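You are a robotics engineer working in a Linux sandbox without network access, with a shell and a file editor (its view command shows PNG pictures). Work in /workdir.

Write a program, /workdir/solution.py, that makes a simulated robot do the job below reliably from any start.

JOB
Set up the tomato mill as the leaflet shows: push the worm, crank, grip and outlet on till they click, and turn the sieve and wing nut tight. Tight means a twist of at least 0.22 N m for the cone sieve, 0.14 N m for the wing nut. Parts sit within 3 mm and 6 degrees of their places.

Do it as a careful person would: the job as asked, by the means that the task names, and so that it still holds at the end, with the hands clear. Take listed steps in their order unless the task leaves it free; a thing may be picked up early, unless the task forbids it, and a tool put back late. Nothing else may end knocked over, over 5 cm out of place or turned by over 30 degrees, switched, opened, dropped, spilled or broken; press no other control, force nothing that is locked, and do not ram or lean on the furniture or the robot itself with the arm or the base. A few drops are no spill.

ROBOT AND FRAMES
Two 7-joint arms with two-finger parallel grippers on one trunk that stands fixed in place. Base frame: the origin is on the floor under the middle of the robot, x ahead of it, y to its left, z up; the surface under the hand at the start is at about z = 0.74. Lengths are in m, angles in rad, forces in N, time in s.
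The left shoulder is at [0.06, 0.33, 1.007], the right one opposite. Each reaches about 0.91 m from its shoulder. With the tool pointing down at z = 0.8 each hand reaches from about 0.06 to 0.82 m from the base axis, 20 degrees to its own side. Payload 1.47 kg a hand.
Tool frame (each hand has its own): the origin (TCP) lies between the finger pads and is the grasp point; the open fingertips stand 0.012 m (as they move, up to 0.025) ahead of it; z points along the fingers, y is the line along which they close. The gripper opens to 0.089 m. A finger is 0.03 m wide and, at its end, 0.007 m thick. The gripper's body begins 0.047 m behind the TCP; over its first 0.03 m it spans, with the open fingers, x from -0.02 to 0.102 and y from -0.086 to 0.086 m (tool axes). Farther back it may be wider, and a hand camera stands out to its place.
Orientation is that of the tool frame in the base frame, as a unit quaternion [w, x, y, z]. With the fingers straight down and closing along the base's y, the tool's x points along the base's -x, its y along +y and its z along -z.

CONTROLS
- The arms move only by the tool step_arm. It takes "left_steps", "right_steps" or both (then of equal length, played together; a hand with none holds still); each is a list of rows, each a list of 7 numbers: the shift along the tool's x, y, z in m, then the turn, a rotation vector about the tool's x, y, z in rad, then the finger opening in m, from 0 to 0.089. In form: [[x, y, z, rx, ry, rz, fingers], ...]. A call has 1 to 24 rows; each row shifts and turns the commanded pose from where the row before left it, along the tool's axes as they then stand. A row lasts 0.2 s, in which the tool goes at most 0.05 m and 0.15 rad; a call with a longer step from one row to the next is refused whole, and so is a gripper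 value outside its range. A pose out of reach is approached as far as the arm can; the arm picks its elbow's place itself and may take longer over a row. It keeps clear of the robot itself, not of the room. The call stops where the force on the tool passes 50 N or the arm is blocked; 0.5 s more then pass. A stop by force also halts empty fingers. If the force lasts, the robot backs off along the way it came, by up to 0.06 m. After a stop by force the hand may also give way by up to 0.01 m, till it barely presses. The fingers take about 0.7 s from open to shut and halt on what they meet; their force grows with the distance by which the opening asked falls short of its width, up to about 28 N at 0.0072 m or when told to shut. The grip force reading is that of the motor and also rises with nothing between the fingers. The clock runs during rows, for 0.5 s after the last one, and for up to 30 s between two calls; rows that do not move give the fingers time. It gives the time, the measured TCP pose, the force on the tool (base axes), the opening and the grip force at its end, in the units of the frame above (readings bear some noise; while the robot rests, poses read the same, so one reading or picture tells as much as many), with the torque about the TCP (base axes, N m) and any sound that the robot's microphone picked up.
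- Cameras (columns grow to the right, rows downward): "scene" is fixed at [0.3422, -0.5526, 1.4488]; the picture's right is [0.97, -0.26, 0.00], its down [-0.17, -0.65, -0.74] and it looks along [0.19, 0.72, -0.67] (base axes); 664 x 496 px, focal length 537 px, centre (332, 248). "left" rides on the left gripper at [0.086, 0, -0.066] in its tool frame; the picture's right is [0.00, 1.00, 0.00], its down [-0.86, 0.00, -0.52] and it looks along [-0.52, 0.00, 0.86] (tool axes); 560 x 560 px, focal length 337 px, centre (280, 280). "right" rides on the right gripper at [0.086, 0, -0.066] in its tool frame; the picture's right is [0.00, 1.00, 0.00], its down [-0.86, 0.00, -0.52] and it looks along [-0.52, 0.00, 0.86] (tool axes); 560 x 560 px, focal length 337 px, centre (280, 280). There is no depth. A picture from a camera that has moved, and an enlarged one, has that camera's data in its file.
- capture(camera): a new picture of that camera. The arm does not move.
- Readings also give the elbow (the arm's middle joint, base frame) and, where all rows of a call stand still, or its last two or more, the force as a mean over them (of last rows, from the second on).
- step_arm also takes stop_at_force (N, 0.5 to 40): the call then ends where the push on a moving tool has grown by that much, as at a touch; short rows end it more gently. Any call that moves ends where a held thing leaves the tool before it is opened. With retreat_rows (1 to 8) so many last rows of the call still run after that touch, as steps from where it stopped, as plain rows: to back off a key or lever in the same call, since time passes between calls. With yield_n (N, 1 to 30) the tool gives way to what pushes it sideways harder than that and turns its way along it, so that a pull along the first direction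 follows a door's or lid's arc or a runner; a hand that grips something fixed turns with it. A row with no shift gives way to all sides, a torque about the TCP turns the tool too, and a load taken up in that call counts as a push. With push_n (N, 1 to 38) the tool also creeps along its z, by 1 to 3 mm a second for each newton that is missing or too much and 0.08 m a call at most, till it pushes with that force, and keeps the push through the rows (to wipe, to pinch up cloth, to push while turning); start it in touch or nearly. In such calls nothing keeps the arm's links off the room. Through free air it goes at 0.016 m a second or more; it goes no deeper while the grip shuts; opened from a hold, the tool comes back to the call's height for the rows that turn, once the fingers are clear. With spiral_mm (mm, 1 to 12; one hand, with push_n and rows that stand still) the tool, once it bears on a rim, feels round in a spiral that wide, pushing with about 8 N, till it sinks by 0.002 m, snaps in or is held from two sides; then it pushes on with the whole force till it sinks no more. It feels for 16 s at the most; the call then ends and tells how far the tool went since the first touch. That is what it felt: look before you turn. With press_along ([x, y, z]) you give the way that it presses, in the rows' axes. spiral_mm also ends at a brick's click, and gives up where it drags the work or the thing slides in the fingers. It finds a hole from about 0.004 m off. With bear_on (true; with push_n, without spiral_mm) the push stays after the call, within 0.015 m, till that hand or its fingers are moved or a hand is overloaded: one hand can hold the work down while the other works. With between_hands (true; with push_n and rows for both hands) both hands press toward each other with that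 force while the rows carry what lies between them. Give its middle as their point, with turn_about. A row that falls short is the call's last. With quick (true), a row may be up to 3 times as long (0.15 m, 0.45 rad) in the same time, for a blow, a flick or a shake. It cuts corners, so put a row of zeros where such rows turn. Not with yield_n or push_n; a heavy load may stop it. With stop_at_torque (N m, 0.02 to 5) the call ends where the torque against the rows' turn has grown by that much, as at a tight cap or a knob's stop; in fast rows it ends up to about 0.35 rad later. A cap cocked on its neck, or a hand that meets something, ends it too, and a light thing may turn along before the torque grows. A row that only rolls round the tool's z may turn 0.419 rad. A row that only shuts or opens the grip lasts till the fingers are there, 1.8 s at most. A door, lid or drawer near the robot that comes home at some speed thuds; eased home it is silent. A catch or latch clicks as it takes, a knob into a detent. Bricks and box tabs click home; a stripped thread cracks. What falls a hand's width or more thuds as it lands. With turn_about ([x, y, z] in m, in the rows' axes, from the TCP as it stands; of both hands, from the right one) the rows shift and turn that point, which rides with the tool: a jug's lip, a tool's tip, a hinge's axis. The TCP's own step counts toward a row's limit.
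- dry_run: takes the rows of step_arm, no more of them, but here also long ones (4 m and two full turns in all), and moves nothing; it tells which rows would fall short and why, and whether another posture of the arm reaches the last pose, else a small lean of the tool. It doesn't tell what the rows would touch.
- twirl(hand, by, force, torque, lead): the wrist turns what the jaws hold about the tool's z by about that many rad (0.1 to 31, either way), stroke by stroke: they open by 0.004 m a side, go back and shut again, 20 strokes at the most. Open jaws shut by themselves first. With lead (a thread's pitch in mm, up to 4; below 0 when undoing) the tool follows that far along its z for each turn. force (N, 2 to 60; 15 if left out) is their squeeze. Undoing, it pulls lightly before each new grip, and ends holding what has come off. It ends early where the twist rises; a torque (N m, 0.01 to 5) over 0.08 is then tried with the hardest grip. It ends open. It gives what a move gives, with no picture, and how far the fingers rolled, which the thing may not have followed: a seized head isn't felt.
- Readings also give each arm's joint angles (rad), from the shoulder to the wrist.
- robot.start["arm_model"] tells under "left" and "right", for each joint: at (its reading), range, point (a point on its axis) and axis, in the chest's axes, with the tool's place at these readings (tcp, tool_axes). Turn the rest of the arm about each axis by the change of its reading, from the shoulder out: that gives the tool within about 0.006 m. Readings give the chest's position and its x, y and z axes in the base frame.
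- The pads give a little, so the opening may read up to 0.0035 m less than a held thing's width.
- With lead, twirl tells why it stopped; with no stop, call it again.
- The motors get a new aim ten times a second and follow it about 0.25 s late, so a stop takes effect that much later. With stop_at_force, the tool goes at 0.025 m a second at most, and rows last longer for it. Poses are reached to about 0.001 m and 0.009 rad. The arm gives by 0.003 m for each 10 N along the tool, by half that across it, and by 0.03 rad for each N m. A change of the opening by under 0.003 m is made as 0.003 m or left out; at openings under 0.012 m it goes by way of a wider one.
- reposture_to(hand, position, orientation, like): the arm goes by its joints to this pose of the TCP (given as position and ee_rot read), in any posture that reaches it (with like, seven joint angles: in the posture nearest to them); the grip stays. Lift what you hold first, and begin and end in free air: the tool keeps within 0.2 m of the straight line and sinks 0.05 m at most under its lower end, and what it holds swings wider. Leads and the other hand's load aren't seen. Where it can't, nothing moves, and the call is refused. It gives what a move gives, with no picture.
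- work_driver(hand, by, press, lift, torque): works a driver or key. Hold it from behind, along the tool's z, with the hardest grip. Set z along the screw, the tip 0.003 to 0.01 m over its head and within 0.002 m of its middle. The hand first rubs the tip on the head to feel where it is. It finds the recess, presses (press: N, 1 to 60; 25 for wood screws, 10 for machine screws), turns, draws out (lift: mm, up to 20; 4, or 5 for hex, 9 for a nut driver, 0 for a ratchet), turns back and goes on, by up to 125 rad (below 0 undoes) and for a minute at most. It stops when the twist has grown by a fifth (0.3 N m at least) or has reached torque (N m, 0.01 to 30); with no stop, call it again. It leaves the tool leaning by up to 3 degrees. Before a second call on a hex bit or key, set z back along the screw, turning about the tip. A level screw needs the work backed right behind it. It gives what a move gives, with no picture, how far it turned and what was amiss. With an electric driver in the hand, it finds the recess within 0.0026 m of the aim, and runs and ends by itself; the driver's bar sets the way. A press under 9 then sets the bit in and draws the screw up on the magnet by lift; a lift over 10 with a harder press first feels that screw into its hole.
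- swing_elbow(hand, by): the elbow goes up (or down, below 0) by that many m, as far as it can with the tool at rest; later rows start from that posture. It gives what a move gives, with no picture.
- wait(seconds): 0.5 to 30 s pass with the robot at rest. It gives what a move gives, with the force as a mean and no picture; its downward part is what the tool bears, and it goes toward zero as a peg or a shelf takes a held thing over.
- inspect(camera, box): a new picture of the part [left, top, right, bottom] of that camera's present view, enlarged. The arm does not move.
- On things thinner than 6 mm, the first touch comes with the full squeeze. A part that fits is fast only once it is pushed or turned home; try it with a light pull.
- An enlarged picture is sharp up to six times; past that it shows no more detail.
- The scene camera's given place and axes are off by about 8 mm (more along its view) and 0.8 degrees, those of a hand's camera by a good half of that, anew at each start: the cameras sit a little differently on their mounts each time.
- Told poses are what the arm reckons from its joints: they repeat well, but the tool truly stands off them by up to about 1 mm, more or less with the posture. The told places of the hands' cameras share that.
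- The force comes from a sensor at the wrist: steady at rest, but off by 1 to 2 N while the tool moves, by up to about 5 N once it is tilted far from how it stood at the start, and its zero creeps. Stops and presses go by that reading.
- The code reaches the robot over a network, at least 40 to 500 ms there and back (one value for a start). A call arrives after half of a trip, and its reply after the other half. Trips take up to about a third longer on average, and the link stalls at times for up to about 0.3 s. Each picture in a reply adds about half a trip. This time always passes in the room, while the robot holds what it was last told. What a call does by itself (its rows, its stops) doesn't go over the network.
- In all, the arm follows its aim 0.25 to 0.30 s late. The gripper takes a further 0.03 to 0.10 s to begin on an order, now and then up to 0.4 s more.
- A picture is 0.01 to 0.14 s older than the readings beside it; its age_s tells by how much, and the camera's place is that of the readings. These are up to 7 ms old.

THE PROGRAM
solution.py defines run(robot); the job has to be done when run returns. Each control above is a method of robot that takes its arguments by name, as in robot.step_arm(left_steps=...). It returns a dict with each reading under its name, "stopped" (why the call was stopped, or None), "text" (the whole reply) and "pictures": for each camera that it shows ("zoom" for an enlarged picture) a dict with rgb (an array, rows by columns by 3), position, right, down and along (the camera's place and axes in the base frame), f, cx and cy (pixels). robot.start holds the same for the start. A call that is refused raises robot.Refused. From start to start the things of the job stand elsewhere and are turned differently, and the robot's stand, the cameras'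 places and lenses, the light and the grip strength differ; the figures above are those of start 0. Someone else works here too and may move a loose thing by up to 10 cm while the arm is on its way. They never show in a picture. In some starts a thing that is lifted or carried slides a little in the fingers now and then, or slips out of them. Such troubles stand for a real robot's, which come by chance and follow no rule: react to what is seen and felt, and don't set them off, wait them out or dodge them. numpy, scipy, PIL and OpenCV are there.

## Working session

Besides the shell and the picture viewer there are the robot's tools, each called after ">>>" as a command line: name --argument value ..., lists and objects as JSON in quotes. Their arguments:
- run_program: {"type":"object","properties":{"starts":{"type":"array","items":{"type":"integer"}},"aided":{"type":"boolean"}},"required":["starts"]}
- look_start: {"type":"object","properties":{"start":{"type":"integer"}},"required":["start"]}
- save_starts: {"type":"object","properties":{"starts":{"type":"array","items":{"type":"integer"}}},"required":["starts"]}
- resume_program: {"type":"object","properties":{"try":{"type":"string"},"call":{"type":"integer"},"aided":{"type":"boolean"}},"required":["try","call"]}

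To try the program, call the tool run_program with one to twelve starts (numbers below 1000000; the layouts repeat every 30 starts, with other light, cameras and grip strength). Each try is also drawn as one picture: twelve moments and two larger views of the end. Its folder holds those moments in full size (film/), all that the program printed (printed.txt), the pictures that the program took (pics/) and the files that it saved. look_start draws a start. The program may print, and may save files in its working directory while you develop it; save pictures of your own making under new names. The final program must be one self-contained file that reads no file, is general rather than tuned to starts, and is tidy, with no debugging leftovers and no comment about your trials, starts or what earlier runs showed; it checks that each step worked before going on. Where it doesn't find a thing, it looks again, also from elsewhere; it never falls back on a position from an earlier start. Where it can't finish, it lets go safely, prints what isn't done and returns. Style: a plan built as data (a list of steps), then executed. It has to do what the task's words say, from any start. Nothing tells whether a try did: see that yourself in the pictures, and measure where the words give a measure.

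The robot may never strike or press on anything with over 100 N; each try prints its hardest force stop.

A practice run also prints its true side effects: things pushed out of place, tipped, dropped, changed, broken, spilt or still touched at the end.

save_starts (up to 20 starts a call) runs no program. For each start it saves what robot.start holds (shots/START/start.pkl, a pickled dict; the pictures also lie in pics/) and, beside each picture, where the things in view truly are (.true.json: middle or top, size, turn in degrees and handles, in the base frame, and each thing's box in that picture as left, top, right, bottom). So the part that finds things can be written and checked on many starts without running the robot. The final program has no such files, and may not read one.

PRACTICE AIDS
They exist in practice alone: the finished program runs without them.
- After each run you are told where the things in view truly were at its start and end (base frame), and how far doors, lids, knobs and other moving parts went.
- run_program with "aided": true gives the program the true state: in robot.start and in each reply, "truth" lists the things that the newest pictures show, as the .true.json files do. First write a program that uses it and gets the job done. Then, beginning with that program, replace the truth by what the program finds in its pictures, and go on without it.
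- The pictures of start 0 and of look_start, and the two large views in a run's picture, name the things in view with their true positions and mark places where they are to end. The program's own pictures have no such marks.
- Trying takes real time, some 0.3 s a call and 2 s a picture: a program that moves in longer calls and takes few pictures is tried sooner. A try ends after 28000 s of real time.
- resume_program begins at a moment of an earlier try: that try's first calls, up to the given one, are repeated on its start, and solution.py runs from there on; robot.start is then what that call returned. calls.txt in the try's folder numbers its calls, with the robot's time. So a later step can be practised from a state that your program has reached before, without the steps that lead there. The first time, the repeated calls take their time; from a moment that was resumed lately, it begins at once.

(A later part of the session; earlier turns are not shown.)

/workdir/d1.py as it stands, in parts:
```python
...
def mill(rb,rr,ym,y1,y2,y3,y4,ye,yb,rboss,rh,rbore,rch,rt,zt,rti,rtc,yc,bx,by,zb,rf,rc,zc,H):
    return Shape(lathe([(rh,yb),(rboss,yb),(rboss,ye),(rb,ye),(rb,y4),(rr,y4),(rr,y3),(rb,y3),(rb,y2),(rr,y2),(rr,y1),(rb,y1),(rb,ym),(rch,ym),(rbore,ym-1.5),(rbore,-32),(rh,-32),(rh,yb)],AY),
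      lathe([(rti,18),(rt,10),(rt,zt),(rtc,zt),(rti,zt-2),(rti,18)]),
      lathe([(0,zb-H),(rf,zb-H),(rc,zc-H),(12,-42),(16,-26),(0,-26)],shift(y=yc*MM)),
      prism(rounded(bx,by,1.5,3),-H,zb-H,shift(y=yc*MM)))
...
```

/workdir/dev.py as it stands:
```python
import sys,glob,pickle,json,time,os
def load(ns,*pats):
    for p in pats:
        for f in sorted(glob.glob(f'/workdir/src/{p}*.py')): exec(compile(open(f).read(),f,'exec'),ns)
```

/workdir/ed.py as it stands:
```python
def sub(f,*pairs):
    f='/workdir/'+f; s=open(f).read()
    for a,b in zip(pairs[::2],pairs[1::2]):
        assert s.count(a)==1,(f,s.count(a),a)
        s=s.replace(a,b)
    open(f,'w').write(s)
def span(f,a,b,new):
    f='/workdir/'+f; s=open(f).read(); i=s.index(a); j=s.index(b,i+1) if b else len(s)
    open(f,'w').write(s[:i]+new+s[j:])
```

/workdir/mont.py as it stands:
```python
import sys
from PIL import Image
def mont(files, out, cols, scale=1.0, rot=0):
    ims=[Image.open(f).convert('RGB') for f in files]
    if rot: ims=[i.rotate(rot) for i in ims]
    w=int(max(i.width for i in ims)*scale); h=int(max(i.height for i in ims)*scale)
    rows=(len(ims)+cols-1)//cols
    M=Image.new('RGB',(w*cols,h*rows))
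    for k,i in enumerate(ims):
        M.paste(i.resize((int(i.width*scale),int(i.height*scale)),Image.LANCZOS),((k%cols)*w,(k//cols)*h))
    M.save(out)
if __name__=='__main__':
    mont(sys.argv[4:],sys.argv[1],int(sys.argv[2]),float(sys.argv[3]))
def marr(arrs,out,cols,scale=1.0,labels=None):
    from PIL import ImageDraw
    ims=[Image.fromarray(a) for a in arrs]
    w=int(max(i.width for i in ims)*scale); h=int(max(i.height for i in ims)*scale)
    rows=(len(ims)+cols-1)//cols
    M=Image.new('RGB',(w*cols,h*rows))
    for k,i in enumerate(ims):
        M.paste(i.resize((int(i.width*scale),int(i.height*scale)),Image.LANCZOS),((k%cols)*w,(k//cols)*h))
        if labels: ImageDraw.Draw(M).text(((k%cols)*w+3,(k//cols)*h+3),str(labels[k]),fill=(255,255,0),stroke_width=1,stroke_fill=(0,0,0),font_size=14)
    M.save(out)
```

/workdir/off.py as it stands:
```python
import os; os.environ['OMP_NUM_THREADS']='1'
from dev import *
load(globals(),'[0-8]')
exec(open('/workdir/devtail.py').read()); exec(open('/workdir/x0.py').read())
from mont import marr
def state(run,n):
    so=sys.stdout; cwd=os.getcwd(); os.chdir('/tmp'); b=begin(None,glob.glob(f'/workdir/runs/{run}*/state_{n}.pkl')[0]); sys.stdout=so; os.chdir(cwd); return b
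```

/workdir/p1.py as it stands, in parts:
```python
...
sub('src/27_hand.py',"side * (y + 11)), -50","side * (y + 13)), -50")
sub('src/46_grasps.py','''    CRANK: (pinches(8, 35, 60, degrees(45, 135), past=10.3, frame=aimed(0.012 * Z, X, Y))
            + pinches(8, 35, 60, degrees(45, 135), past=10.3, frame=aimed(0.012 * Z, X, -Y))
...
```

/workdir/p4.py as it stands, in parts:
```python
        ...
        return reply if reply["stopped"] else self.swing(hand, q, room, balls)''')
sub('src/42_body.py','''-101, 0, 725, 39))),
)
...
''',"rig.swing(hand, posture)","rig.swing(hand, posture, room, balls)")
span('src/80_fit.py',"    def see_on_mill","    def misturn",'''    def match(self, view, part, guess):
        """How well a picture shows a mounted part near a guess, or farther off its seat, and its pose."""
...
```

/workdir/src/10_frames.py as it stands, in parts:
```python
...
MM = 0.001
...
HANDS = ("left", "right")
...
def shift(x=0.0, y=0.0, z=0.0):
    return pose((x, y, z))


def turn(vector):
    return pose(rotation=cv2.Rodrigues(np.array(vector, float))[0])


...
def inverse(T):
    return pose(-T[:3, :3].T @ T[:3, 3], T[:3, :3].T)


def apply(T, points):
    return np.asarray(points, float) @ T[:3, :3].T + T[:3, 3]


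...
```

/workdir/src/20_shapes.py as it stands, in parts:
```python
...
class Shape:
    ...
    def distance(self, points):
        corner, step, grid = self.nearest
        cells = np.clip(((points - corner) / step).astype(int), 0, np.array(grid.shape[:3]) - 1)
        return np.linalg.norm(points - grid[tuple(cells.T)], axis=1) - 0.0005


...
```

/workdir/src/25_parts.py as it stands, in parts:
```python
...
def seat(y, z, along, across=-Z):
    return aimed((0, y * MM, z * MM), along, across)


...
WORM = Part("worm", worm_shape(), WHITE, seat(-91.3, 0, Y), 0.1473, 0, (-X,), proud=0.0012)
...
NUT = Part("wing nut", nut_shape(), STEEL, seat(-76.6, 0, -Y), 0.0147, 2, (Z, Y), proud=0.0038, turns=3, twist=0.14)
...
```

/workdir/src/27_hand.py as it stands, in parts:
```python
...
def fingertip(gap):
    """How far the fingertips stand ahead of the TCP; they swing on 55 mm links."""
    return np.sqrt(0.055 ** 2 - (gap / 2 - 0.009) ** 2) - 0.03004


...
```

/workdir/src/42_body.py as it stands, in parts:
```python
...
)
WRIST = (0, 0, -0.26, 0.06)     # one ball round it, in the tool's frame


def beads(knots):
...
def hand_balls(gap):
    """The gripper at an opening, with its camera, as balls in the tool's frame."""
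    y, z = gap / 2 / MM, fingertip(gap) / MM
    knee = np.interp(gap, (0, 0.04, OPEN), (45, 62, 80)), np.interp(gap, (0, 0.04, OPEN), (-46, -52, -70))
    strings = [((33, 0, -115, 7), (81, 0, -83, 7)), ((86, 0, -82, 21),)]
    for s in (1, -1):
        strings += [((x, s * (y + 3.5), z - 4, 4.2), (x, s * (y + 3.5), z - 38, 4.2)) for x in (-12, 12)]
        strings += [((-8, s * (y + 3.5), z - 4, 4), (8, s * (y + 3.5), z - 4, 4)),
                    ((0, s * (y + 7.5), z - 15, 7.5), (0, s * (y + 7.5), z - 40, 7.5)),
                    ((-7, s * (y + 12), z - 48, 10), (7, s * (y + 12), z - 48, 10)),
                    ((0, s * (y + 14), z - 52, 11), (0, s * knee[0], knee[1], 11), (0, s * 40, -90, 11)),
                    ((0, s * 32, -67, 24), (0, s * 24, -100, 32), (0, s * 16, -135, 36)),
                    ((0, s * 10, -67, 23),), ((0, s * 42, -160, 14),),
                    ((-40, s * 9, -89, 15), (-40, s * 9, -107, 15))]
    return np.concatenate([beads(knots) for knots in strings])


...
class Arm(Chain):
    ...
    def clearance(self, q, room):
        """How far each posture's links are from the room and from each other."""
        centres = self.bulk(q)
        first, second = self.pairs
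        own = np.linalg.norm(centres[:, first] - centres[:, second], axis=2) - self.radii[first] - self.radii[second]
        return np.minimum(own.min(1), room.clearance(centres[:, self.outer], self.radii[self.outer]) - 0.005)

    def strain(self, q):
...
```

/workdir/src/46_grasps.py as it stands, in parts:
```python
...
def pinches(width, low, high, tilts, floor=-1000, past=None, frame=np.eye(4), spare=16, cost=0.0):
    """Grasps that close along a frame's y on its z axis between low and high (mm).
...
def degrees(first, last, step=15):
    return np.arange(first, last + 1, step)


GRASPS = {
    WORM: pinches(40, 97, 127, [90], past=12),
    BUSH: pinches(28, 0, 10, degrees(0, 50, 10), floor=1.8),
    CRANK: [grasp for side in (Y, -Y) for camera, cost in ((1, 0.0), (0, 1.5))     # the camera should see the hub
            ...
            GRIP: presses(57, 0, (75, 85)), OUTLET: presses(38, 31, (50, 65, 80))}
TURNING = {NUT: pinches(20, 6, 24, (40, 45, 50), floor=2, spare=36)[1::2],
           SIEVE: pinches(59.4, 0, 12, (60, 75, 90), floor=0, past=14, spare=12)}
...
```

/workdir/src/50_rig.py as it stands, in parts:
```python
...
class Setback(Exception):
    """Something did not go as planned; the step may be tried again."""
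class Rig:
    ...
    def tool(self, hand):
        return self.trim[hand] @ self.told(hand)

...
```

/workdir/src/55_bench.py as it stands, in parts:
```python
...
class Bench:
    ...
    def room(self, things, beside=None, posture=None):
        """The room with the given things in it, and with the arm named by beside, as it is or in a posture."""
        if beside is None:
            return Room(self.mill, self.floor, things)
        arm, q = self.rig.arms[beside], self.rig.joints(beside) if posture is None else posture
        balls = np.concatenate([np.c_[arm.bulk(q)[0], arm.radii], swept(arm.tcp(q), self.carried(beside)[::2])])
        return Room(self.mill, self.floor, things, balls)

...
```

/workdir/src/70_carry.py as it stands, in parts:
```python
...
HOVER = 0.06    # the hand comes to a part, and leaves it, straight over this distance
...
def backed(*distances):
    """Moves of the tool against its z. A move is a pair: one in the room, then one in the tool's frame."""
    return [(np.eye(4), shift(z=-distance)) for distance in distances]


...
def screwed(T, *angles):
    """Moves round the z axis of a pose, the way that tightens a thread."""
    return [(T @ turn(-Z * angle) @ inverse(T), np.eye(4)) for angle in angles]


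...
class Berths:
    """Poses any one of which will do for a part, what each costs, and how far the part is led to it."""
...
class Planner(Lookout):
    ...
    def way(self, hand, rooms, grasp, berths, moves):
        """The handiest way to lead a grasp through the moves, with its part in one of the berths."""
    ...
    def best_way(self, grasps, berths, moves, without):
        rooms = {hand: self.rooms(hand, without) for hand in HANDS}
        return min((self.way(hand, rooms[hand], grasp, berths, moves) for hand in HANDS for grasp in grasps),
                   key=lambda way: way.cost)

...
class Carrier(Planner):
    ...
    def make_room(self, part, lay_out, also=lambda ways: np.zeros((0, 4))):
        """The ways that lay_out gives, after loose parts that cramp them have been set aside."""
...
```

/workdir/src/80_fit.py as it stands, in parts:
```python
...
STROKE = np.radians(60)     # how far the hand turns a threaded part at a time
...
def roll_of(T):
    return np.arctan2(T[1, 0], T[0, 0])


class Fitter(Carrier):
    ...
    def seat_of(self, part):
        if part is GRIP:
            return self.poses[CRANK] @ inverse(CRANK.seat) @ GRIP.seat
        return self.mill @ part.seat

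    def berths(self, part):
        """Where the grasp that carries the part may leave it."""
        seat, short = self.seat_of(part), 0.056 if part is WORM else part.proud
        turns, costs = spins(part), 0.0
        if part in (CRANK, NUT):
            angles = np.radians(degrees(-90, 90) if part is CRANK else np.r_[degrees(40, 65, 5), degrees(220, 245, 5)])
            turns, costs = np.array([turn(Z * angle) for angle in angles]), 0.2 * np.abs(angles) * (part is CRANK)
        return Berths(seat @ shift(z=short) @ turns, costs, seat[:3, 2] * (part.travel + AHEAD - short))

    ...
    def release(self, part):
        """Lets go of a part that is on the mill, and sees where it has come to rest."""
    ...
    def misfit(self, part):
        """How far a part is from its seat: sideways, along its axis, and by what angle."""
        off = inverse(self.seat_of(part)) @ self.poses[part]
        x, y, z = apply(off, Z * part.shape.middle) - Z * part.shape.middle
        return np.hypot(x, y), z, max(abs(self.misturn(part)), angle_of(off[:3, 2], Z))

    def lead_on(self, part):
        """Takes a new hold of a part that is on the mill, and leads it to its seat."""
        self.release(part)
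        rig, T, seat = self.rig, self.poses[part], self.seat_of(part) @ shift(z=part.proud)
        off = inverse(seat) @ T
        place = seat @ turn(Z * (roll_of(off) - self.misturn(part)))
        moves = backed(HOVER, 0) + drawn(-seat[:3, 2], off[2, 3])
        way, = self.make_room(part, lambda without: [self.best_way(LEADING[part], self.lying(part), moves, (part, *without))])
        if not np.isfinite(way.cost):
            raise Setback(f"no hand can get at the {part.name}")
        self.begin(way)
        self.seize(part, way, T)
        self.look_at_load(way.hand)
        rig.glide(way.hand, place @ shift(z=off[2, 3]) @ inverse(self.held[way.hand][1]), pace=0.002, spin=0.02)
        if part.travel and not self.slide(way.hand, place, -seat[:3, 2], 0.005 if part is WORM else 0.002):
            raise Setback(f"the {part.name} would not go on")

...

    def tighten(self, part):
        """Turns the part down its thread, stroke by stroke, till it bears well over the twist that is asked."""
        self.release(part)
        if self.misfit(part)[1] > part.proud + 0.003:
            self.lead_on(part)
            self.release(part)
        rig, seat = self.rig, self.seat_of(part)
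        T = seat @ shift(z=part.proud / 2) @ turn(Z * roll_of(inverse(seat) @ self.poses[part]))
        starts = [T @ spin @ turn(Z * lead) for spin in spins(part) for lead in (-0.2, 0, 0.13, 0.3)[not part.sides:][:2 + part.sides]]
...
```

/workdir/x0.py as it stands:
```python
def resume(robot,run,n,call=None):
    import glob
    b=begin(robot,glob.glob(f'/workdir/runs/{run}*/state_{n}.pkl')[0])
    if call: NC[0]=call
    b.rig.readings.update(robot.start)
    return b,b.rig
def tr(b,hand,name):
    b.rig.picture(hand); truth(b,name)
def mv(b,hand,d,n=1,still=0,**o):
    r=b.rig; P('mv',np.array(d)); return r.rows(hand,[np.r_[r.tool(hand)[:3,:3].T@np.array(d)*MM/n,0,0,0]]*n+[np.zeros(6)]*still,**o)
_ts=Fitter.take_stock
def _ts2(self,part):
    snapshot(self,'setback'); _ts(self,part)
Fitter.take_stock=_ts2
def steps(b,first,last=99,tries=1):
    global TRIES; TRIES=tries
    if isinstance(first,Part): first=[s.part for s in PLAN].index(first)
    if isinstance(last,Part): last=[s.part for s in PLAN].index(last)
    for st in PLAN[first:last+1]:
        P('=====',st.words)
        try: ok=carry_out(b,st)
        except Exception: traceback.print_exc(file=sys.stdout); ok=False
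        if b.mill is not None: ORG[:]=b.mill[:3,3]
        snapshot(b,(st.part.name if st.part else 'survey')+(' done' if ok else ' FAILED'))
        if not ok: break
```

```bash
cd /workdir && python - <<'E'
from ed import *
sub('src/42_body.py',
'''WRIST = (0, 0, -0.26, 0.06)     # one ball round it, in the tool's frame
''','''WRIST = (0, 0, -0.26, 0.06)     # one ball round it, in the tool's frame
TRUNK = (-0.11, 0), 0.06        # the upright column that the robot keeps its arms out of, and its radius
''',
'''                    ((0, s * (y + 14), z - 52, 11),''','''                    ((-12, s * (y + 11), z - 67, 9), (12, s * (y + 11), z - 67, 9)),
                    ((0, s * (y + 14), z - 52, 11),''',
'''        return np.minimum(own.min(1), room.clearance(centres[:, self.outer], self.radii[self.outer]) - 0.005)
''','''        trunk = np.linalg.norm(centres[..., :2] - TRUNK[0], axis=2) - self.radii - TRUNK[1]
        return np.minimum(np.c_[own, trunk].min(1), room.clearance(centres[:, self.outer], self.radii[self.outer]) - 0.005)
''')
E
cat > t21.py <<'E'
from off import *; from off import _desc
b=state('054_start6',206); part=NUT; m0=b.mill.copy(); P0=dict(b.poses); F0=list(b.fixtures)
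def at(x,y):
    S=shift(x-m0[0,3],y-m0[1,3]); b.mill=S@m0; b.poses={p:S@T for p,T in P0.items() if p in b.mounted}; b.fixtures=[(s,S@T) for s,T in F0[:2]]; b.homes={}; ORG[:]=b.mill[:3,3]
G=pinches(20, 6, 24, (40, 45, 50,55,60), floor=2, spare=36)
for x,y in ((.7,.17),(.7,.27),(.7,.02),(.5,.02),(.6,.27)):
    at(x,y); seat=b.seat_of(part); print(x,y)
    T=seat@shift(z=part.proud/2); rolls=degrees(0,345,15)
    starts=[T@turn(Z*np.radians(a)) for a in rolls]
    forth = screwed(T, *np.linspace(0, STROKE, 5)); flick = [(forth[-1][0], shift(0, aside, -0.0175)) for aside in (0, 0.045, 0)]
    for h in HANDS:
        rooms=b.rooms(h,(part,WORM))
        for k,g in enumerate(G):
            w=b.way(h,rooms,g,Berths(np.array(starts)),backed(HOVER)+forth+flick)
            if np.isfinite(w.cost): print('  ',h,k,' '.join('%d:%.1f'%(a,c) for a,c in zip(rolls,w.each) if np.isfinite(c)), w.tools[1][:3,2],w.tools[5][:3,2])
E
python t21.py
```

```text
0.7 0.17
   left 8 255:2.2 [ 0.84  0.5  -0.22] [ 0.22  0.5  -0.84]
   right 0 225:4.9 240:3.0 [ 0.56  0.77 -0.32] [-0.    0.77 -0.64]
   right 2 240:1.2 [ 0.61  0.71 -0.35] [-0.    0.71 -0.71]
   right 4 240:0.9 255:3.7 [ 0.66  0.64 -0.38] [-0.    0.64 -0.77]
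   right 6 240:0.9 [ 0.71  0.57 -0.41] [-0.    0.57 -0.82]
   right 8 240:1.2 255:2.7 [ 0.75  0.5  -0.43] [-0.    0.5  -0.87]
   right 9 255:1.9 [ 0.84  0.5  -0.22] [ 0.22  0.5  -0.84]
0.7 0.27
   left 4 255:3.1 [ 0.74  0.64 -0.2 ] [ 0.2   0.64 -0.74]
   left 6 255:1.7 [ 0.79  0.57 -0.21] [ 0.21  0.57 -0.79]
   left 7 255:2.6 [ 0.79  0.57 -0.21] [ 0.21  0.57 -0.79]
   left 8 255:0.9 [ 0.84  0.5  -0.22] [ 0.22  0.5  -0.84]
   left 9 255:1.9 [ 0.84  0.5  -0.22] [ 0.22  0.5  -0.84]
   right 0 240:4.1 [ 0.56  0.77 -0.32] [-0.    0.77 -0.64]
   right 6 255:3.4 [ 0.79  0.57 -0.21] [ 0.21  0.57 -0.79]
   right 8 255:1.7 [ 0.84  0.5  -0.22] [ 0.22  0.5  -0.84]
0.7 0.02
   right 0 225:3.8 240:3.1 [ 0.56  0.77 -0.32] [-0.    0.77 -0.64]
   right 1 240:1.7 [ 0.56  0.77 -0.32] [-0.    0.77 -0.64]
   right 2 225:2.0 240:0.9 [ 0.61  0.71 -0.35] [-0.    0.71 -0.71]
   right 3 240:1.2 [ 0.61  0.71 -0.35] [-0.    0.71 -0.71]
   right 4 225:1.4 240:0.5 255:3.7 [ 0.66  0.64 -0.38] [-0.    0.64 -0.77]
   right 6 225:1.7 240:0.4 255:1.9 [ 0.71  0.57 -0.41] [-0.    0.57 -0.82]
   right 7 240:1.2 255:4.0 [ 0.71  0.57 -0.41] [-0.    0.57 -0.82]
   right 8 240:0.4 255:1.4 [ 0.75  0.5  -0.43] [-0.    0.5  -0.87]
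   right 9 240:1.3 [ 0.75  0.5  -0.43] [-0.    0.5  -0.87]
0.5 0.02
   left 6 255:3.1 [ 0.79  0.57 -0.21] [ 0.21  0.57 -0.79]
   left 8 255:1.9 [ 0.84  0.5  -0.22] [ 0.22  0.5  -0.84]
   right 0 225:3.4 240:2.8 [ 0.56  0.77 -0.32] [-0.    0.77 -0.64]
   right 2 225:1.5 240:1.0 [ 0.61  0.71 -0.35] [-0.    0.71 -0.71]
   right 4 225:1.0 240:0.8 255:3.4 [ 0.66  0.64 -0.38] [-0.    0.64 -0.77]
   right 5 240:1.3 255:2.1 [ 0.66  0.64 -0.38] [-0.    0.64 -0.77]
   right 6 210:2.4 225:1.2 240:1.0 255:2.6 [ 0.71  0.57 -0.41] [-0.    0.57 -0.82]
   right 7 225:2.7 240:1.5 255:2.6 270:3.8 [ 0.71  0.57 -0.41] [-0.    0.57 -0.82]
   right 8 210:0.9 225:1.3 240:1.6 [ 0.43  0.5  -0.75] [-0.43  0.5  -0.75]
   right 9 210:1.7 225:2.7 240:1.2 [ 0.75  0.5  -0.43] [-0.    0.5  -0.87]
0.6 0.27
   left 0 225:4.5 240:3.6 [ 0.56  0.77 -0.32] [-0.    0.77 -0.64]
   left 2 225:2.6 240:2.6 [ 0.61  0.71 -0.35] [-0.    0.71 -0.71]
   left 4 225:1.6 240:1.8 255:3.5 [ 0.54  0.64 -0.54] [-0.2   0.64 -0.74]
   left 5 240:1.7 [ 0.66  0.64 -0.38] [-0.    0.64 -0.77]
   left 6 225:1.8 240:0.7 255:2.9 [ 0.71  0.57 -0.41] [-0.    0.57 -0.82]
   left 8 225:1.7 240:0.3 255:1.8 [ 0.75  0.5  -0.43] [-0.    0.5  -0.87]
   right 0 225:3.4 240:2.9 [ 0.56  0.77 -0.32] [-0.    0.77 -0.64]
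   right 1 240:2.4 [ 0.56  0.77 -0.32] [-0.    0.77 -0.64]
   right 2 225:1.6 240:1.2 [ 0.61  0.71 -0.35] [-0.    0.71 -0.71]
   right 4 225:0.9 240:1.0 [ 0.54  0.64 -0.54] [-0.2   0.64 -0.74]
   right 5 240:1.4 [ 0.66  0.64 -0.38] [-0.    0.64 -0.77]
   right 6 225:0.9 240:1.2 [ 0.58  0.57 -0.58] [-0.21  0.57 -0.79]
   right 7 240:0.9 [ 0.71  0.57 -0.41] [-0.    0.57 -0.82]
   right 8 225:1.7 240:0.9 255:2.9 [ 0.75  0.5  -0.43] [-0.    0.5  -0.87]
   right 9 240:1.0 255:1.4 [ 0.75  0.5  -0.43] [-0.    0.5  -0.87]
```

```bash
cd /workdir && sed -n '/def nut_shape/,/^def /p' src/25_parts.py; cat > t22.py <<'E'
from off import *
tip=fingertip(0.056)
for t in (40,45,50,55,60):
    g=pinches(20,6,24,(t,),floor=2,spare=36)[1]
    pad=np.array([(x*MM,0,tip-z*MM) for x in np.linspace(-15.5,15.5,63) for z in np.linspace(0.5,40,80) if np.hypot(max(abs(x)-12,0),max(4.5-z,0))<4])
    for back in (0.0175,):
        p=apply(g.tool@shift(z=-back),pad); d=NUT.shape.distance(p)
        hub=np.hypot(np.maximum(np.abs(p[:,0])-0.010,0),np.maximum(p[:,2]-0.0147,0)).min()
        ins=p[d<=0.0003]
        print(t,'hub clear %.1f'%(hub*1000),'wing area %.0f'%(len(ins)/4),ins[:,0].min()*1000,ins[:,0].max()*1000,'lowest',p[:,2].min()*1000)
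    tip2=fingertip(0.02); p=apply(g.tool,pad+(0,0,tip2-tip)); k=np.abs(p[:,0])<0.0003; print('    pad on hub line from z',p[k,2].min()*1000, 'reach past', p[:,0].min()*1000,p[:,0].max()*1000)
E
python t22.py
```

```text
def nut_shape():
    wing = [(9.8, 3.6), (21, 10.9), (21, 22.9), (19, 24.7), (14.3, 24.7), (12.2, 22.9), (9.15, 13.8)]
    return Shape(lathe([(4.3, 0), (10, 0), (10, 13.8), (4.3, 13.8), (4.3, 0)]),
                 *[prism(wing, -2, 2, aimed((0, 0, 0), -side * Y, side * X)) for side in (1, -1)])


def dish_shape():Traceback (most recent call last):
  File "/workdir/t22.py", line 10, in <module>
    print(t,'hub clear %.1f'%(hub*1000),'wing area %.0f'%(len(ins)/4),ins[:,0].min()*1000,ins[:,0].max()*1000,'lowest',p[:,2].min()*1000)
                                                                      ~~~~~~~~~~~~^^
    return umr_minimum(a, axis, None, out, keepdims, initial, where)
ValueError: zero-size array to reduction operation minimum which has no identity
```

```bash
cd /workdir && python - <<'E'
s=open('t22.py').read()
s=s.replace("ins=p[d<=0.0003]","W=np.float32([(9.8, 3.6), (21, 10.9), (21, 22.9), (19, 24.7), (14.3, 24.7), (12.2, 22.9), (9.15, 13.8)]); ins=p[[cv2.pointPolygonTest(W,(abs(x*1000),z*1000),False)>0 for x,_,z in p]]")
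s=s.replace("for back in (0.0175,)","for back in (0.0175,0.016,0.019)")
open('t22.py','w').write(s)
E
python t22.py
```

```text
40 hub clear 6.8 wing area 43 11.916325101441975 20.813968056550788 lowest 18.470596565764545
40 hub clear 5.3 wing area 53 11.656559713314929 20.813968056550788 lowest 17.321529901086077
40 hub clear 8.3 wing area 32 12.880506515971783 20.813968056550788 lowest 19.619663230443013
    pad on hub line from z 4.666048085172875 reach past -18.86238082081075 28.92790386240657
45 hub clear 5.8 wing area 55 11.769141852208138 20.961530007633254 lowest 17.226703773489696
45 hub clear 4.3 wing area 65 11.415588461614863 20.961530007633254 lowest 16.16604360170987
45 hub clear 7.3 wing area 43 12.476248633394684 20.961530007633254 lowest 18.28736394526951
    pad on hub line from z 3.1715728752538115 reach past -18.90299840391161 29.5338161073669
50 hub clear 4.8 wing area 67 11.620788869596707 20.963082462981227 lowest 15.83574056991328
50 hub clear 3.3 wing area 78 11.114509814604778 20.963082462981223 lowest 14.871559155383466
50 hub clear 6.3 wing area 55 12.127067924588633 20.963082462981223 lowest 16.79992198444309
    pad on hub line from z 2.477919867986209 reach past -18.77298062941255 30.003358721264284
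55 hub clear 3.6 wing area 82 11.355744792416719 20.98120632618425 lowest 14.369921441617292
55 hub clear 2.2 wing area 92 10.700593162334274 20.981206326184246 lowest 13.509556787090725
55 hub clear 5.1 wing area 70 11.72410820432363 20.981206326184243 lowest 15.230286096143859
    pad on hub line from z 2.5593914086374863 reach past -18.5283390113348 30.216307784322765
60 hub clear 2.7 wing area 98 11.029907599320453 20.958110829595963 lowest 12.84040215725385
60 hub clear 1.3 wing area 109 10.230869493643794 20.95811082959596 lowest 12.090402157253848
60 hub clear 4.2 wing area 86 11.57894570499711 20.958110829595963 lowest 13.59040215725385
    pad on hub line from z 3.218911086754466 reach past -17.867054586923622 30.474923458777265
```

```bash
cd /workdir && python - <<'E'
from ed import *
sub('src/46_grasps.py','''past=12), 
''','''past=12),
''','''pinches(20, 6, 24, (40, 45, 50), floor=2, spare=36)[1::2]''','''pinches(20, 6, 24, degrees(45, 60, 5), floor=2, spare=36)''')
span('src/80_fit.py','''    def tighten(self, part):''','''        if not np.isfinite(way.cost):
            raise Setback(f"no hand can turn''','''    def turning_way(self, part, T, without):
        """The handiest way for a stroke on a threaded part at T.

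        The fingers can't grip across the nut's wings, so after a stroke one of them flicks the near wing on.
        """
        rolls = np.radians(degrees(0, 355, 5))
        starts = Berths(np.array([T @ turn(Z * roll) for roll in rolls]), 2 * np.sin(rolls) ** 2 * (part is NUT))
        ways = []
        for grasp in TURNING[part]:
            moves = backed(HOVER) + screwed(T, *np.linspace(0, STROKE, 5))
            if part is NUT:
                moves += [(moves[-1][0], shift(0, -aside * grasp.tool[1, 1], -0.0185)) for aside in (0, 0.045, 0)]
            ways.append(self.best_way([grasp], starts, moves, (part, WORM, *without)))
        return min(ways, key=lambda way: way.cost)

    def tighten(self, part):
        """Turns the part down its thread, stroke by stroke, till it bears well over the twist that is asked."""
        self.release(part)
        if self.misfit(part)[1] > part.proud + 0.003:
            self.lead_on(part)
            self.release(part)
        rig, seat, flick = self.rig, self.seat_of(part), part is NUT
        T = seat @ shift(z=part.proud / 2) @ turn(Z * roll_of(inverse(seat) @ self.poses[part]))
        forth = screwed(T, *np.linspace(0, STROKE, 5))
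        way, = self.make_room(part, lambda without: [self.turning_way(part, T, without)])
''')
sub('src/80_fit.py','np.r_[degrees(40, 65, 5), degrees(220, 245, 5)]','np.r_[degrees(45, 70, 5), degrees(225, 250, 5)]')
E
for s in 5 8; do ./lg 054_start$s 250 | sed -n '/=====.*bush/,/=====.*crank/p' | grep -vE "wait|glance|reposture|close_look" | cut -c1-170 | head -46|tail -40; done;  ./lg 054_start9 250 | sed -n '/=====.*sieve/,$p' | grep -vE "wait|glance|reposture" | cut -c1-250 | head -20; grep -A12 "=====.*sieve" runs/054_start9/log.txt | cut -c1-200
```

```text
 104 t=198.8 r {stop_at_force: 5} p=[ 84.25 -190.42 -100.42] F=[-0.4 -0.3 0.5] M=[0.05 0. 0.04] g=43.6/0.1 
 105 t=200.5 r p=[ 83.95 -190.62 -100.52] F=[-0.2 0.1 0.6] M=[0.04 0.02 0.02] g=27.2/27.7 
 106 t=202.4 r p=[ 84.17 -190.57 -60.12] F=[-0.5 -0.1 -0.4] M=[ 0.02 -0.04 0.02] g=27.2/28.0 
[107] load bush 0.8615427892325541 change in tool [-1.96 -0.09 2.5 0.19 7.06 -0.06] middle [ 88.63 -192.19 -85.91]
[107] TRUTH brass bush [ 87.43 -191.19 -84.71] yaw 89.0 tilt 0 {}
[107] > line_up (right .)
[112] load bush 0.8344246384163074 change in tool [ 1.14 0.02 -1.89 0.18 -5.16 -0.19] middle [ -0.38 -109.13 -0.39]
[112] TRUTH brass bush [ 0.43 -109.19 1.29] yaw 2.0 tilt 83 {}
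[115] load bush 0.8167786417493142 change in tool [-0.87 -0.06 1.62 -0.03 2.83 -0.04] middle [ -0.5 -107.06 -0.7 ]
[115] TRUTH brass bush [ 0.43 -108.19 2.29] yaw 0.0 tilt 88 {}
[118] load bush 0.8383105310793725 change in tool [ 0.97 0.06 -1.59 0.08 -2.94 -0.04] middle [ -1.21 -109.01 -0.2 ]
[118] TRUTH brass bush [ -0.57 -109.19 2.29] yaw 1.0 tilt 86 {}
[118] > put_down (right .)
[118] > line_up (right .)
[124] load bush 0.8859941663011446 change in tool [ 0.54 0.08 -0.68 -0.07 -1.61 0.09] middle [-171.59 220.33 -101. ]
[124] TRUTH brass bush [-170.57 218.81 -100.71] yaw -166.0 tilt 2 {}
 125 t=232.8 r p=[-169.99 214.78 -82.7 ] F=[-0.7 0.5 -0.5] M=[-0.05 -0.08 -0.08] g=27.2/27.2 
[125] < line_up (right .) . cpu 2.5
[125] > slide (right . . .)
 126 t=235.6 r {stop_at_force: 4} p=[-169.6 215.16 -101.3 ] F=[-0.7 0.4 1.6] M=[-0.06 -0.1 -0.06] g=27.2/27.9 
 127 t=237.3 r {push_n: 1.6, yield_n: 6} p=[-169.8 214.96 -101.2 ] F=[-1. 0.3 1.1] M=[-0.04 -0.11 -0.08] g=27.2/27.5 
[127] < slide (right . . .) True cpu 0.0
 128 t=238.4 r p=[-169.8 214.96 -101.3 ] F=[-0.8 0.4 0.1] M=[-0.05 -0.09 -0.08] g=39.2/0.1 
 129 t=240.3 r p=[-170.47 176.52 -54.45] F=[-0.8 0.3 -0.1] M=[-0.03 -0.08 -0.08] g=39.2/0.0 
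slide the bush on the shaft: the bush would not go on as it sat in the fingers
[130] SNAPSHOT setback real 496s cpu 59s
[130] > put_on (bush)
[130] < handling (bush . . ()) (Way(0.45 right w28 tilt40 at [-170. 219. -130.] z [ 0. 0.64 -0.77]) Way(0.30 right w28 tilt40 at [ 0. -46. 0.] z [-0. 0.77 -0.64])) cpu 0.
[130] > pick (bush Way(0.45 right w28 tilt40 at [-170. 219. -130.] z [ 0. 0.64 -0.77]))
 133 t=244.6 r p=[-171.46 175.68 -54.87] F=[-0.6 0.4 0.1] M=[-0.06 -0.06 -0.06] g=44.4/0.0 
 137 t=247.2 r p=[-169.62 185.01 -64.12] F=[-0.5 0.1 -0.2] M=[ 0.01 -0.06 -0.05] g=44.4/0.0 
 138 t=249.8 r {stop_at_force: 5} p=[-169.69 214.06 -100.48] F=[-1. 0.2 -0.1] M=[-0.01 -0.11 -0.09] g=44.4/0.0 
 139 t=251.2 r p=[-170.09 213.96 -100.48] F=[-0.8 0.2 0. ] M=[-0.01 -0.09 -0.07] g=27.2/27.8 
 140 t=253.2 r p=[-169.86 213.91 -61.18] F=[-0.6 0.4 -0.7] M=[-0.02 -0.06 -0.06] g=27.2/28.2 
[141] load bush 0.8869799589105858 change in tool [-0.58 -0.02 -0.02 0.02 -0.02 0.01] middle [-170.29 219.16 -85.04]
[141] TRUTH brass bush [-169.57 218.81 -85.71] yaw -166.0 tilt 0 {}
[141] > line_up (right .)
[154] load bush 0.9077292615407023 change in tool [-0.18 -0.15 0.14 -0.12 0.15 0.05] middle [ -0.69 -108.21 -0.43]
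[154] TRUTH brass bush [ 0.43 -108.19 0.29] yaw 0.0 tilt 90 {}
 155 t=275.8 r p=[ -0.35 -126.6 5.91] F=[-1. 0.2 -0.6] M=[-0.01 -0.09 -0.12] g=27.2/27.3 
 124 t=218.8 r {stop_at_force: 5} p=[-153.88 -45.35 -101.14] F=[-0.1 -0.3 0.1] M=[ 0.03 -0.02 0.01] g=43.7/0.0 
 125 t=219.8 r p=[-153.58 -45.65 -100.94] F=[-0.2 -0.5 0.2] M=[ 0.03 -0.01 0.01] g=27.1/28.1 
 126 t=221.5 r p=[-153.82 -46.24 -61.64] F=[-0.3 -0.2 -0.6] M=[ 0.05 -0.03 -0.02] g=27.1/27.4 
[127] load bush 0.7816451059762849 change in tool [-1.78 0.28 1.98 0.5 4.19 -0.37] middle [-155.45 -40.92 -86.1 ]
[127] TRUTH brass bush [-155.69 -44.24 -84.88] yaw 122.0 tilt 0 {}
[127] > line_up (right .)
[132] load bush 0.8313645660500278 change in tool [ 1.04 -0.11 -1.72 -0.2 -2.65 0.21] middle [ 1.19 -108.58 0.05]
[132] TRUTH brass bush [ -0.69 -109.24 2.12] yaw -7.0 tilt 86 {}
[135] load bush 0.802981069961359 change in tool [-1.23 -0.08 2.06 -0.06 2.94 0.03] middle [ 1.53 -106.41 -1.09]
[135] TRUTH brass bush [ 0.31 -108.24 1.12] yaw -3.0 tilt 88 {}
[138] load bush 0.8279755960243614 change in tool [ 1.21 0.17 -1.82 0.01 -2.96 0.09] middle [ 1.27 -108.67 0.23]
[138] TRUTH brass bush [ -0.69 -109.24 2.12] yaw -8.0 tilt 86 {}
[138] > put_down (right .)
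[138] > line_up (right .)
[143] load bush 0.9057720824147546 change in tool [ 0.76 -0.01 -0.88 0.01 -1.47 0.05] middle [-208.65 -19.82 -100.52]
[143] TRUTH brass bush [-210.69 -19.24 -100.88] yaw -13.0 tilt 1 {}
 144 t=243.3 r p=[-214.03 -18.2 -83.29] F=[ 0. -0.1 -0.2] M=[0.03 0.02 0.01] g=27.1/27.7 
[144] < line_up (right .) . cpu 0.8
[144] > slide (right . . .)
 145 t=246.8 r {stop_at_force: 4} p=[-213.83 -17.7 -101.29] F=[ 1.1 -0.8 2.7] M=[-0.04 0.05 -0.01] g=27.1/28.0 
 146 t=248.4 r {push_n: 2.3, yield_n: 6} p=[-214.23 -17.5 -101.29] F=[0.3 0. 0.9] M=[0.01 0.03 0. ] g=27.1/28.2 
[146] < slide (right . . .) True cpu 0.0
 147 t=249.5 r p=[-214.23 -17.6 -101.39] F=[0.2 0. 0.2] M=[ 0.02 0.04 -0.01] g=39.1/0.0 
 148 t=251.1 r p=[-248.53 1.59 -55.49] F=[ 0.2 -0.1 0.1] M=[ 0.03 0.02 -0.01] g=39.1/0.1 
slide the bush on the shaft: the bush would not go on as it sat in the fingers
[149] SNAPSHOT setback real 548s cpu 64s
[149] > put_on (bush)
[149] < handling (bush . . ()) (Way(0.44 right w28 tilt40 at [-211. -20. -130.] z [ 0.56 -0.32 -0.77]) Way(0.21 right w28 tilt40 at [ 0. -46. 0.] z [ 0.17 0.77 -0.62])) c
[149] > pick (bush Way(0.44 right w28 tilt40 at [-211. -20. -130.] z [ 0.56 -0.32 -0.77]))
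 150 t=252.9 r p=[-248.22 1.31 -55.97] F=[ 0.1 0. -0.2] M=[ 0. 0. -0.01] g=44.4/0.0 
 156 t=255.6 r p=[-241.35 -1.44 -64.26] F=[-0.2 0.1 0.4] M=[0.02 0.01 0. ] g=44.4/0.0 
 157 t=258.3 r {stop_at_force: 5} p=[-214.24 -17.52 -100.46] F=[0.1 0. 0.2] M=[ 0.01 0.04 -0.01] g=44.4/0.1 
 158 t=259.6 r p=[-214.94 -17.22 -100.66] F=[-0.2 -0.2 0.3] M=[0.03 0.03 0.01] g=27.1/27.9 
 159 t=261.4 r p=[-214.83 -17.61 -59.96] F=[ 0. -0.1 -0.3] M=[0.02 0.01 0. ] g=27.1/28.2 
[160] load bush 0.9099482112562297 change in tool [ 0.1 -0.05 -0.1 0.02 0.4 -0.02] middle [-210.9 -20.29 -84.47]
[160] TRUTH brass bush [-212.69 -20.24 -84.88] yaw -14.0 tilt 0 {}
[160] > line_up (right .)
[164] load bush 0.9057303432097041 change in tool [ 0.05 -0.01 0. 0.03 0.09 -0.01] middle [ 0.95 -107.82 -1.04]
[164] TRUTH brass bush [ 0.31 -108.24 0.12] yaw 0.0 tilt 90 {}
 165 t=268.8 r p=[ -0.76 -126.65 4.47] F=[-0.2 -0.2 -0.3] M=[ 0. -0.03 0. ] g=27.1/27.7 
[348] ===== turn the sieve tight
[348] > put_on (sieve)
[348] < handling (sieve . . (hopper outlet cup pusher dish)) (Way(0.40 left w43 tilt50 at [ 24. 230. -129.] z [ 0.74 -0.2 -0.64]) Way(0.18 left w43 tilt50 at [-0. 51. 0.] z [ 0.2 -0.64 -0.74])) cpu 0.9
[348] > set_aside (pusher (.))
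[348] < set_aside (pusher (.)) False cpu 9.3
[348] > set_aside (sieve . .)
[348] < handling (sieve . . (hopper outlet cup pusher dish)) (Way(0.44 left w43 tilt75 at [-190. -120. -130.] z [ 0.97 -0. -0.26]) Way(0.11 left w43 tilt75 at [-0. 51. 0.] z [ 0. -0.26 -0.97])) cpu 1.6
[348] > set_aside (pusher (.))
[348] < set_aside (pusher (.)) False cpu 8.6
[348] < handling (sieve . . (hopper outlet cup pusher dish)) (Way(0.82 left w43 tilt90 at [-237. -187. -98.] z [-0.08 -0.13 -0.99]) Way(0.06 left w43 tilt90 at [-0. 51. 0.] z [ 0.26 0. -0.97])) cpu 4.3
[348] > set_aside (pusher (.))
[348] < set_aside (pusher (.)) False cpu 8.4
[348] < set_aside (sieve . .) False cpu 23.1
turn the sieve tight: no hand can bring the sieve to its place
[348] SNAPSHOT setback real 1206s cpu 142s
[348] > put_on (sieve)
[348] < handling (sieve . . (hopper outlet cup pusher dish)) (Way(0.40 left w43 tilt50 at [ 24. 230. -129.] z [ 0.74 -0.2 -0.64]) Way(0.18 left w43 tilt50 at [-0. 51. 0.] z [ 0.2 -0.64 -0.74])) cpu 1.2
[348] > set_aside (pusher (.))
[348] < set_aside (pusher (.)) False cpu 8.5
[348] > set_aside (sieve . .)
[348] ===== turn the sieve tight
[348] > put_on (sieve)
[348] < handling (sieve . . ()) (Way(inf) Way(inf)) cpu 0.1
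[348] < handling (sieve . . (hopper outlet cup pusher dish)) (Way(0.40 left w43 tilt50 at [  24.  230. -129.] z [ 0.74 -0.2  -0.64]) Way(0.18 left w43 tilt50 at [-0. 51.  0.] z [ 0.2  -0.64 -0.74])) c
[348] > set_aside (pusher (.))
[348] < handling (pusher . .) (Way(inf) Way(inf)) cpu 9.3
[348] < set_aside (pusher (.)) False cpu 9.3
[348] > set_aside (sieve . .)
[348] < handling (sieve . . ()) (Way(inf) Way(inf)) cpu 0.1
[348] < handling (sieve . . (hopper outlet cup pusher dish)) (Way(0.44 left w43 tilt75 at [-190. -120. -130.] z [ 0.97 -0.   -0.26]) Way(0.11 left w43 tilt75 at [-0. 51.  0.] z [ 0.   -0.26 -0.97])) c
[348] > set_aside (pusher (.))
[348] < handling (pusher . .) (Way(inf) Way(inf)) cpu 8.6
[348] < set_aside (pusher (.)) False cpu 8.6
```

```bash
cd /workdir && python mont.py v/m1.png 3 0.6 runs/054_start8/pics/127_zoom.png runs/054_start8/127_load_bush.jpg runs/054_start8/160_load_bush.jpg runs/054_start5/pics/107_zoom.png runs/054_start5/107_load_bush.jpg runs/054_start5/115_load_bush.jpg; cat dv.py; cat src/30_fit.py
```

```text
from dev import *
load(globals(),'00','10','2','3')
from mont import *
np.set_printoptions(precision=3,suppress=True,linewidth=200)
def draw(v,shape,T,im,things=(),n=300):
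    s=Sight(v,shape,lambda x:inverse(v.camera)@T,v.cover(things),n); _,px,n,c=s.trace(0); su=s.support(0)
    for p,k in zip(px,su): cv2.circle(im,tuple(np.round(p*16).astype(int).tolist()),10,(0,255,0) if k>0.4 else (0,80,255),-1,cv2.LINE_AA,4)
    return im
NAMES={'white worm':'worm','brass bush':'bush','mill crank':'crank','wing nut':'wing nut','crank grip':'grip','cone sieve':'sieve','skin outlet':'outlet','red hopper':'hopper','beech pusher':'pusher','sauce dish':'dish','skin cup':'cup'}
def truth(i):
    out={}
    for f in glob.glob(f'/workdir/shots/{i}/pics/*.true.json'):
        for t in json.load(open(f))['things']: out[NAMES.get(t['name'],t['name'])]=t
    return out
def pic(f):
    d=json.load(open(f[:-4]+'.json')); d['rgb']=np.array(Image.open(f).convert('RGB')); return d
def mkeye(d):
    e=Eye.__new__(Eye); e.__dict__.update(d); return e
def rundir(r): return sorted(glob.glob(f'/workdir/runs/{str(r).zfill(3)}*'))[-1]
def runviews(r,only=None):
    d=rundir(r); fs=[f for f in sorted(glob.glob(d+'/pics/*.png'),key=lambda f:int(os.path.basename(f).split('_')[0])) if '/000_' not in f]
    M=pickle.load(open(d+'/meta.pkl','rb')); fs=fs[-len(M):]
    return {m['n']:View(pic(f),mkeye(m['eye']),m['gap']) for m,f in zip(M,fs) if m and (only is None or m['n'] in only)}
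# ---------------------------------------------------------------- fitting shapes to pictures

def tones(rgb, blur):
    """Brightness, red against green and green against blue, as logarithms."""
    light = np.log(cv2.GaussianBlur(np.float32(rgb[..., :3]), (0, 0), blur) + 25)
    return light @ np.float32([[0.3, 1, 0], [0.5, -1, 1], [0.2, 0, -1]])


class Eye:
    """A hand's camera: its true seat on the hand, its arm's standing error, and its colour cast."""

    def __init__(self, picture):
        self.mount, self.offset = CAMERA, np.zeros(3)
        self.grey = np.median(tones(picture["rgb"], 2)[::8, ::8, 1:], (0, 1))
        self.f, self.centre, self.size = picture["f"], (picture["cx"], picture["cy"]), min(picture["rgb"].shape[:2])


class View:
    """A hand camera's picture, with the opening that its hand had."""

    def __init__(self, picture, eye, gap):
        self.rgb, self.eye, self.gap = picture["rgb"], eye, gap
        self.told = aimed(picture["position"], picture["along"], picture["right"]) @ inverse(CAMERA)
        self.f, self.centre = picture["f"], np.array([picture["cx"], picture["cy"]]) - 0.5
        self.size = np.array(self.rgb.shape[1::-1])
        self.slopes = {}

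    @property
    def tool(self):
        return pose(self.eye.offset) @ self.told

    @property
    def camera(self):
        return self.tool @ self.eye.mount

    def cover(self, things=()):
        """The triangles, in the camera's frame, of the gripper and of things given as (shape, pose)."""
        gripper = [(fingers(self.gap), self.tool), (knuckles(self.gap), self.tool)]
        return np.concatenate([shape.front(inverse(self.camera) @ T) for shape, T in gripper + list(things)])

    def project(self, points):
        return points[..., :2] / np.maximum(points[..., 2:], 0.005) * self.f + self.centre

    def shows(self, pixels, border=4):
        return ((pixels > border) & (pixels < self.size - 1 - border)).all(-1)

    def slope(self, blur):
        """Each pixel's edge as a vector across it, in units of a just noticeable edge."""
        if blur not in self.slopes:
            soft = tones(self.rgb, blur)
            across, down = (cv2.Scharr(soft, -1, *order, scale=blur / 32) for order in ((1, 0), (0, 1)))
            lead = np.argmax(across ** 2 + down ** 2, -1)[..., None]
            slope = np.concatenate([np.take_along_axis(part, lead, -1) for part in (across, down)], -1)
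            level = np.exp(soft[..., :1])
            slope *= level / cv2.GaussianBlur(level, (0, 0), 4 * blur)[..., None]
            self.slopes[blur] = slope / max(0.009, 2.5 * np.percentile(np.hypot(*slope[::4, ::4].T), 35))
        return self.slopes[blur]

    def edges_across(self, pixels, normals, reach):
        """Edges on the lines through the pixels along their normals: offsets and how clear each is."""
        step = max(0.7, reach / 14)
        offsets = np.arange(-int(reach / step) - 2, int(reach / step) + 3) * step
        slope, sideways = self.slope(2 ** int(np.clip(np.log2(step) + 0.5, 0, 3))), normals[:, ::-1] * [-1, 1]
        mean = 0
        for aside in (-2, 0, 2):
            spots = (pixels + aside * max(step, 1) * sideways)[:, None] + offsets[:, None] * normals[:, None]
            mean = mean + cv2.remap(slope, spots.astype(np.float32), None, cv2.INTER_CUBIC) / 3
        strength = np.abs((mean * normals[:, None]).sum(-1))
        square_on = (strength ** 2 / ((mean ** 2).sum(-1) + 1e-9))[:, 1:-1]
        before, here, after = strength[:, :-2], strength[:, 1:-1], strength[:, 2:]
        peak = (here > before) & (here >= after)
        found = offsets[1:-1] + peak * 0.5 * step * (after - before) / np.maximum(2 * here - before - after, 1e-9)
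        clear = peak * square_on ** 4 * here ** 2 / (here ** 2 + 1)
        return found, clear, np.sqrt(here / (here.max(1, keepdims=True) + 1e-9))


@dataclass
class Sight:
    """One shape in one picture. place gives its pose in the camera's frame for the numbers being fitted."""
    view: View
    shape: Shape
    place: object
    cover: np.ndarray
    count: int = 500

    def trace(self, x):
        """The edge points that the picture shows: points on the shape, pixels, normals, contour flags."""
        T = self.place(x)
        edge, part, normals, contour = self.shape.outline(inverse(T)[:3, 3], self.count)
        points = self.shape.on_edges(edge, part)
        seen = apply(T, points)
        pixels = self.view.project(seen)
        keep = np.flatnonzero(self.view.shows(pixels) & (seen[:, 2] > 0.02))
        keep = keep[~hidden(seen[keep], np.concatenate([self.shape.front(T), self.cover]))]
        self.marks = edge[keep], part[keep]
        return points[keep], pixels[keep], unit((normals[keep] @ T[:3, :3].T)[:, :2]), contour[keep]

    def scale(self, x):
        """Pixels to the metre at the shape."""
        return self.view.f / max(apply(self.place(x), self.shape.middle)[2], 0.05)

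    def support(self, x, tolerance=0.5 * MM):
        """For each edge point that should show, how well the picture bears it out (0 to 1)."""
        _, pixels, normals, _ = self.trace(x)
        if not len(pixels):
            return np.zeros(0)
        width = max(1.0, tolerance * self.scale(x))
        found, clear, _ = self.view.edges_across(pixels, normals, 2 * width)
        return (clear * np.exp(-0.5 * (found / width) ** 2)).max(1)


def fit(sights, spread, reaches, x=None):
    """Moves the numbers x, each expected within its spread, till the shapes' edges lie on those pictured.

    Gives the numbers and the share of the edges that the pictures bear out.
    """
    spread = np.asarray(spread, float)
    x = np.zeros(len(spread)) if x is None else np.array(x, float)
    for reach in reaches:
        terms = []
        for sight in sights:
            points, pixels, normals, contour = sight.trace(x)
            if len(points) < 5:
                continue
            scale = sight.scale(x)
            moved = [sight.view.project(apply(sight.place(x + nudge), points)) for nudge in np.eye(len(x)) * 1e-6]
            J = ((np.array(moved) - pixels) * normals).sum(-1).T / 1e-6 * spread
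            width = max(reach * MM * scale, 2.0)
            found, clear, rank = sight.view.edges_across(pixels, normals, width)
            trust = np.where(contour, 1.0, 0.5) / (1 + (0.4 * MM * scale) ** 2)
            terms.append((J, found, clear * rank, width, trust))
        step = np.zeros(len(x))
        for narrowing in np.geomspace(0.7, 0.25, 10):
            matrix, pull = np.eye(len(x)), -x / spread
            for J, found, clear, width, trust in terms:
                near = clear * np.exp(-0.5 * ((found - (J @ step)[:, None]) / (narrowing * width)) ** 2)
                total = near.sum(1)
                weight = trust / (total + 0.3)
                matrix += J.T @ (J * (weight * total)[:, None])
                pull += J.T @ (weight * (near * found).sum(1))
            step = np.linalg.solve(matrix, pull)
        x += step * spread
    support = np.concatenate([sight.support(x) for sight in sights])
    return x, support.sum() / (len(support) + 10)

Traceback (most recent call last):
  File "/workdir/mont.py", line 13, in <module>
    mont(sys.argv[4:],sys.argv[1],int(sys.argv[2]),float(sys.argv[3]))
    ~~~~^^^^^^^^^^^^^^^^^^^^^^^^^^^^^^^^^^^^^^^^^^^^^^^^^^^^^^^^^^^^^^
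  File "/workdir/mont.py", line 4, in mont
    ims=[Image.open(f).convert('RGB') for f in files]
         ~~~~~~~~~~^^^
FileNotFoundError: [Errno 2] No such file or directory: 'runs/054_start8/pics/127_zoom.png'
```

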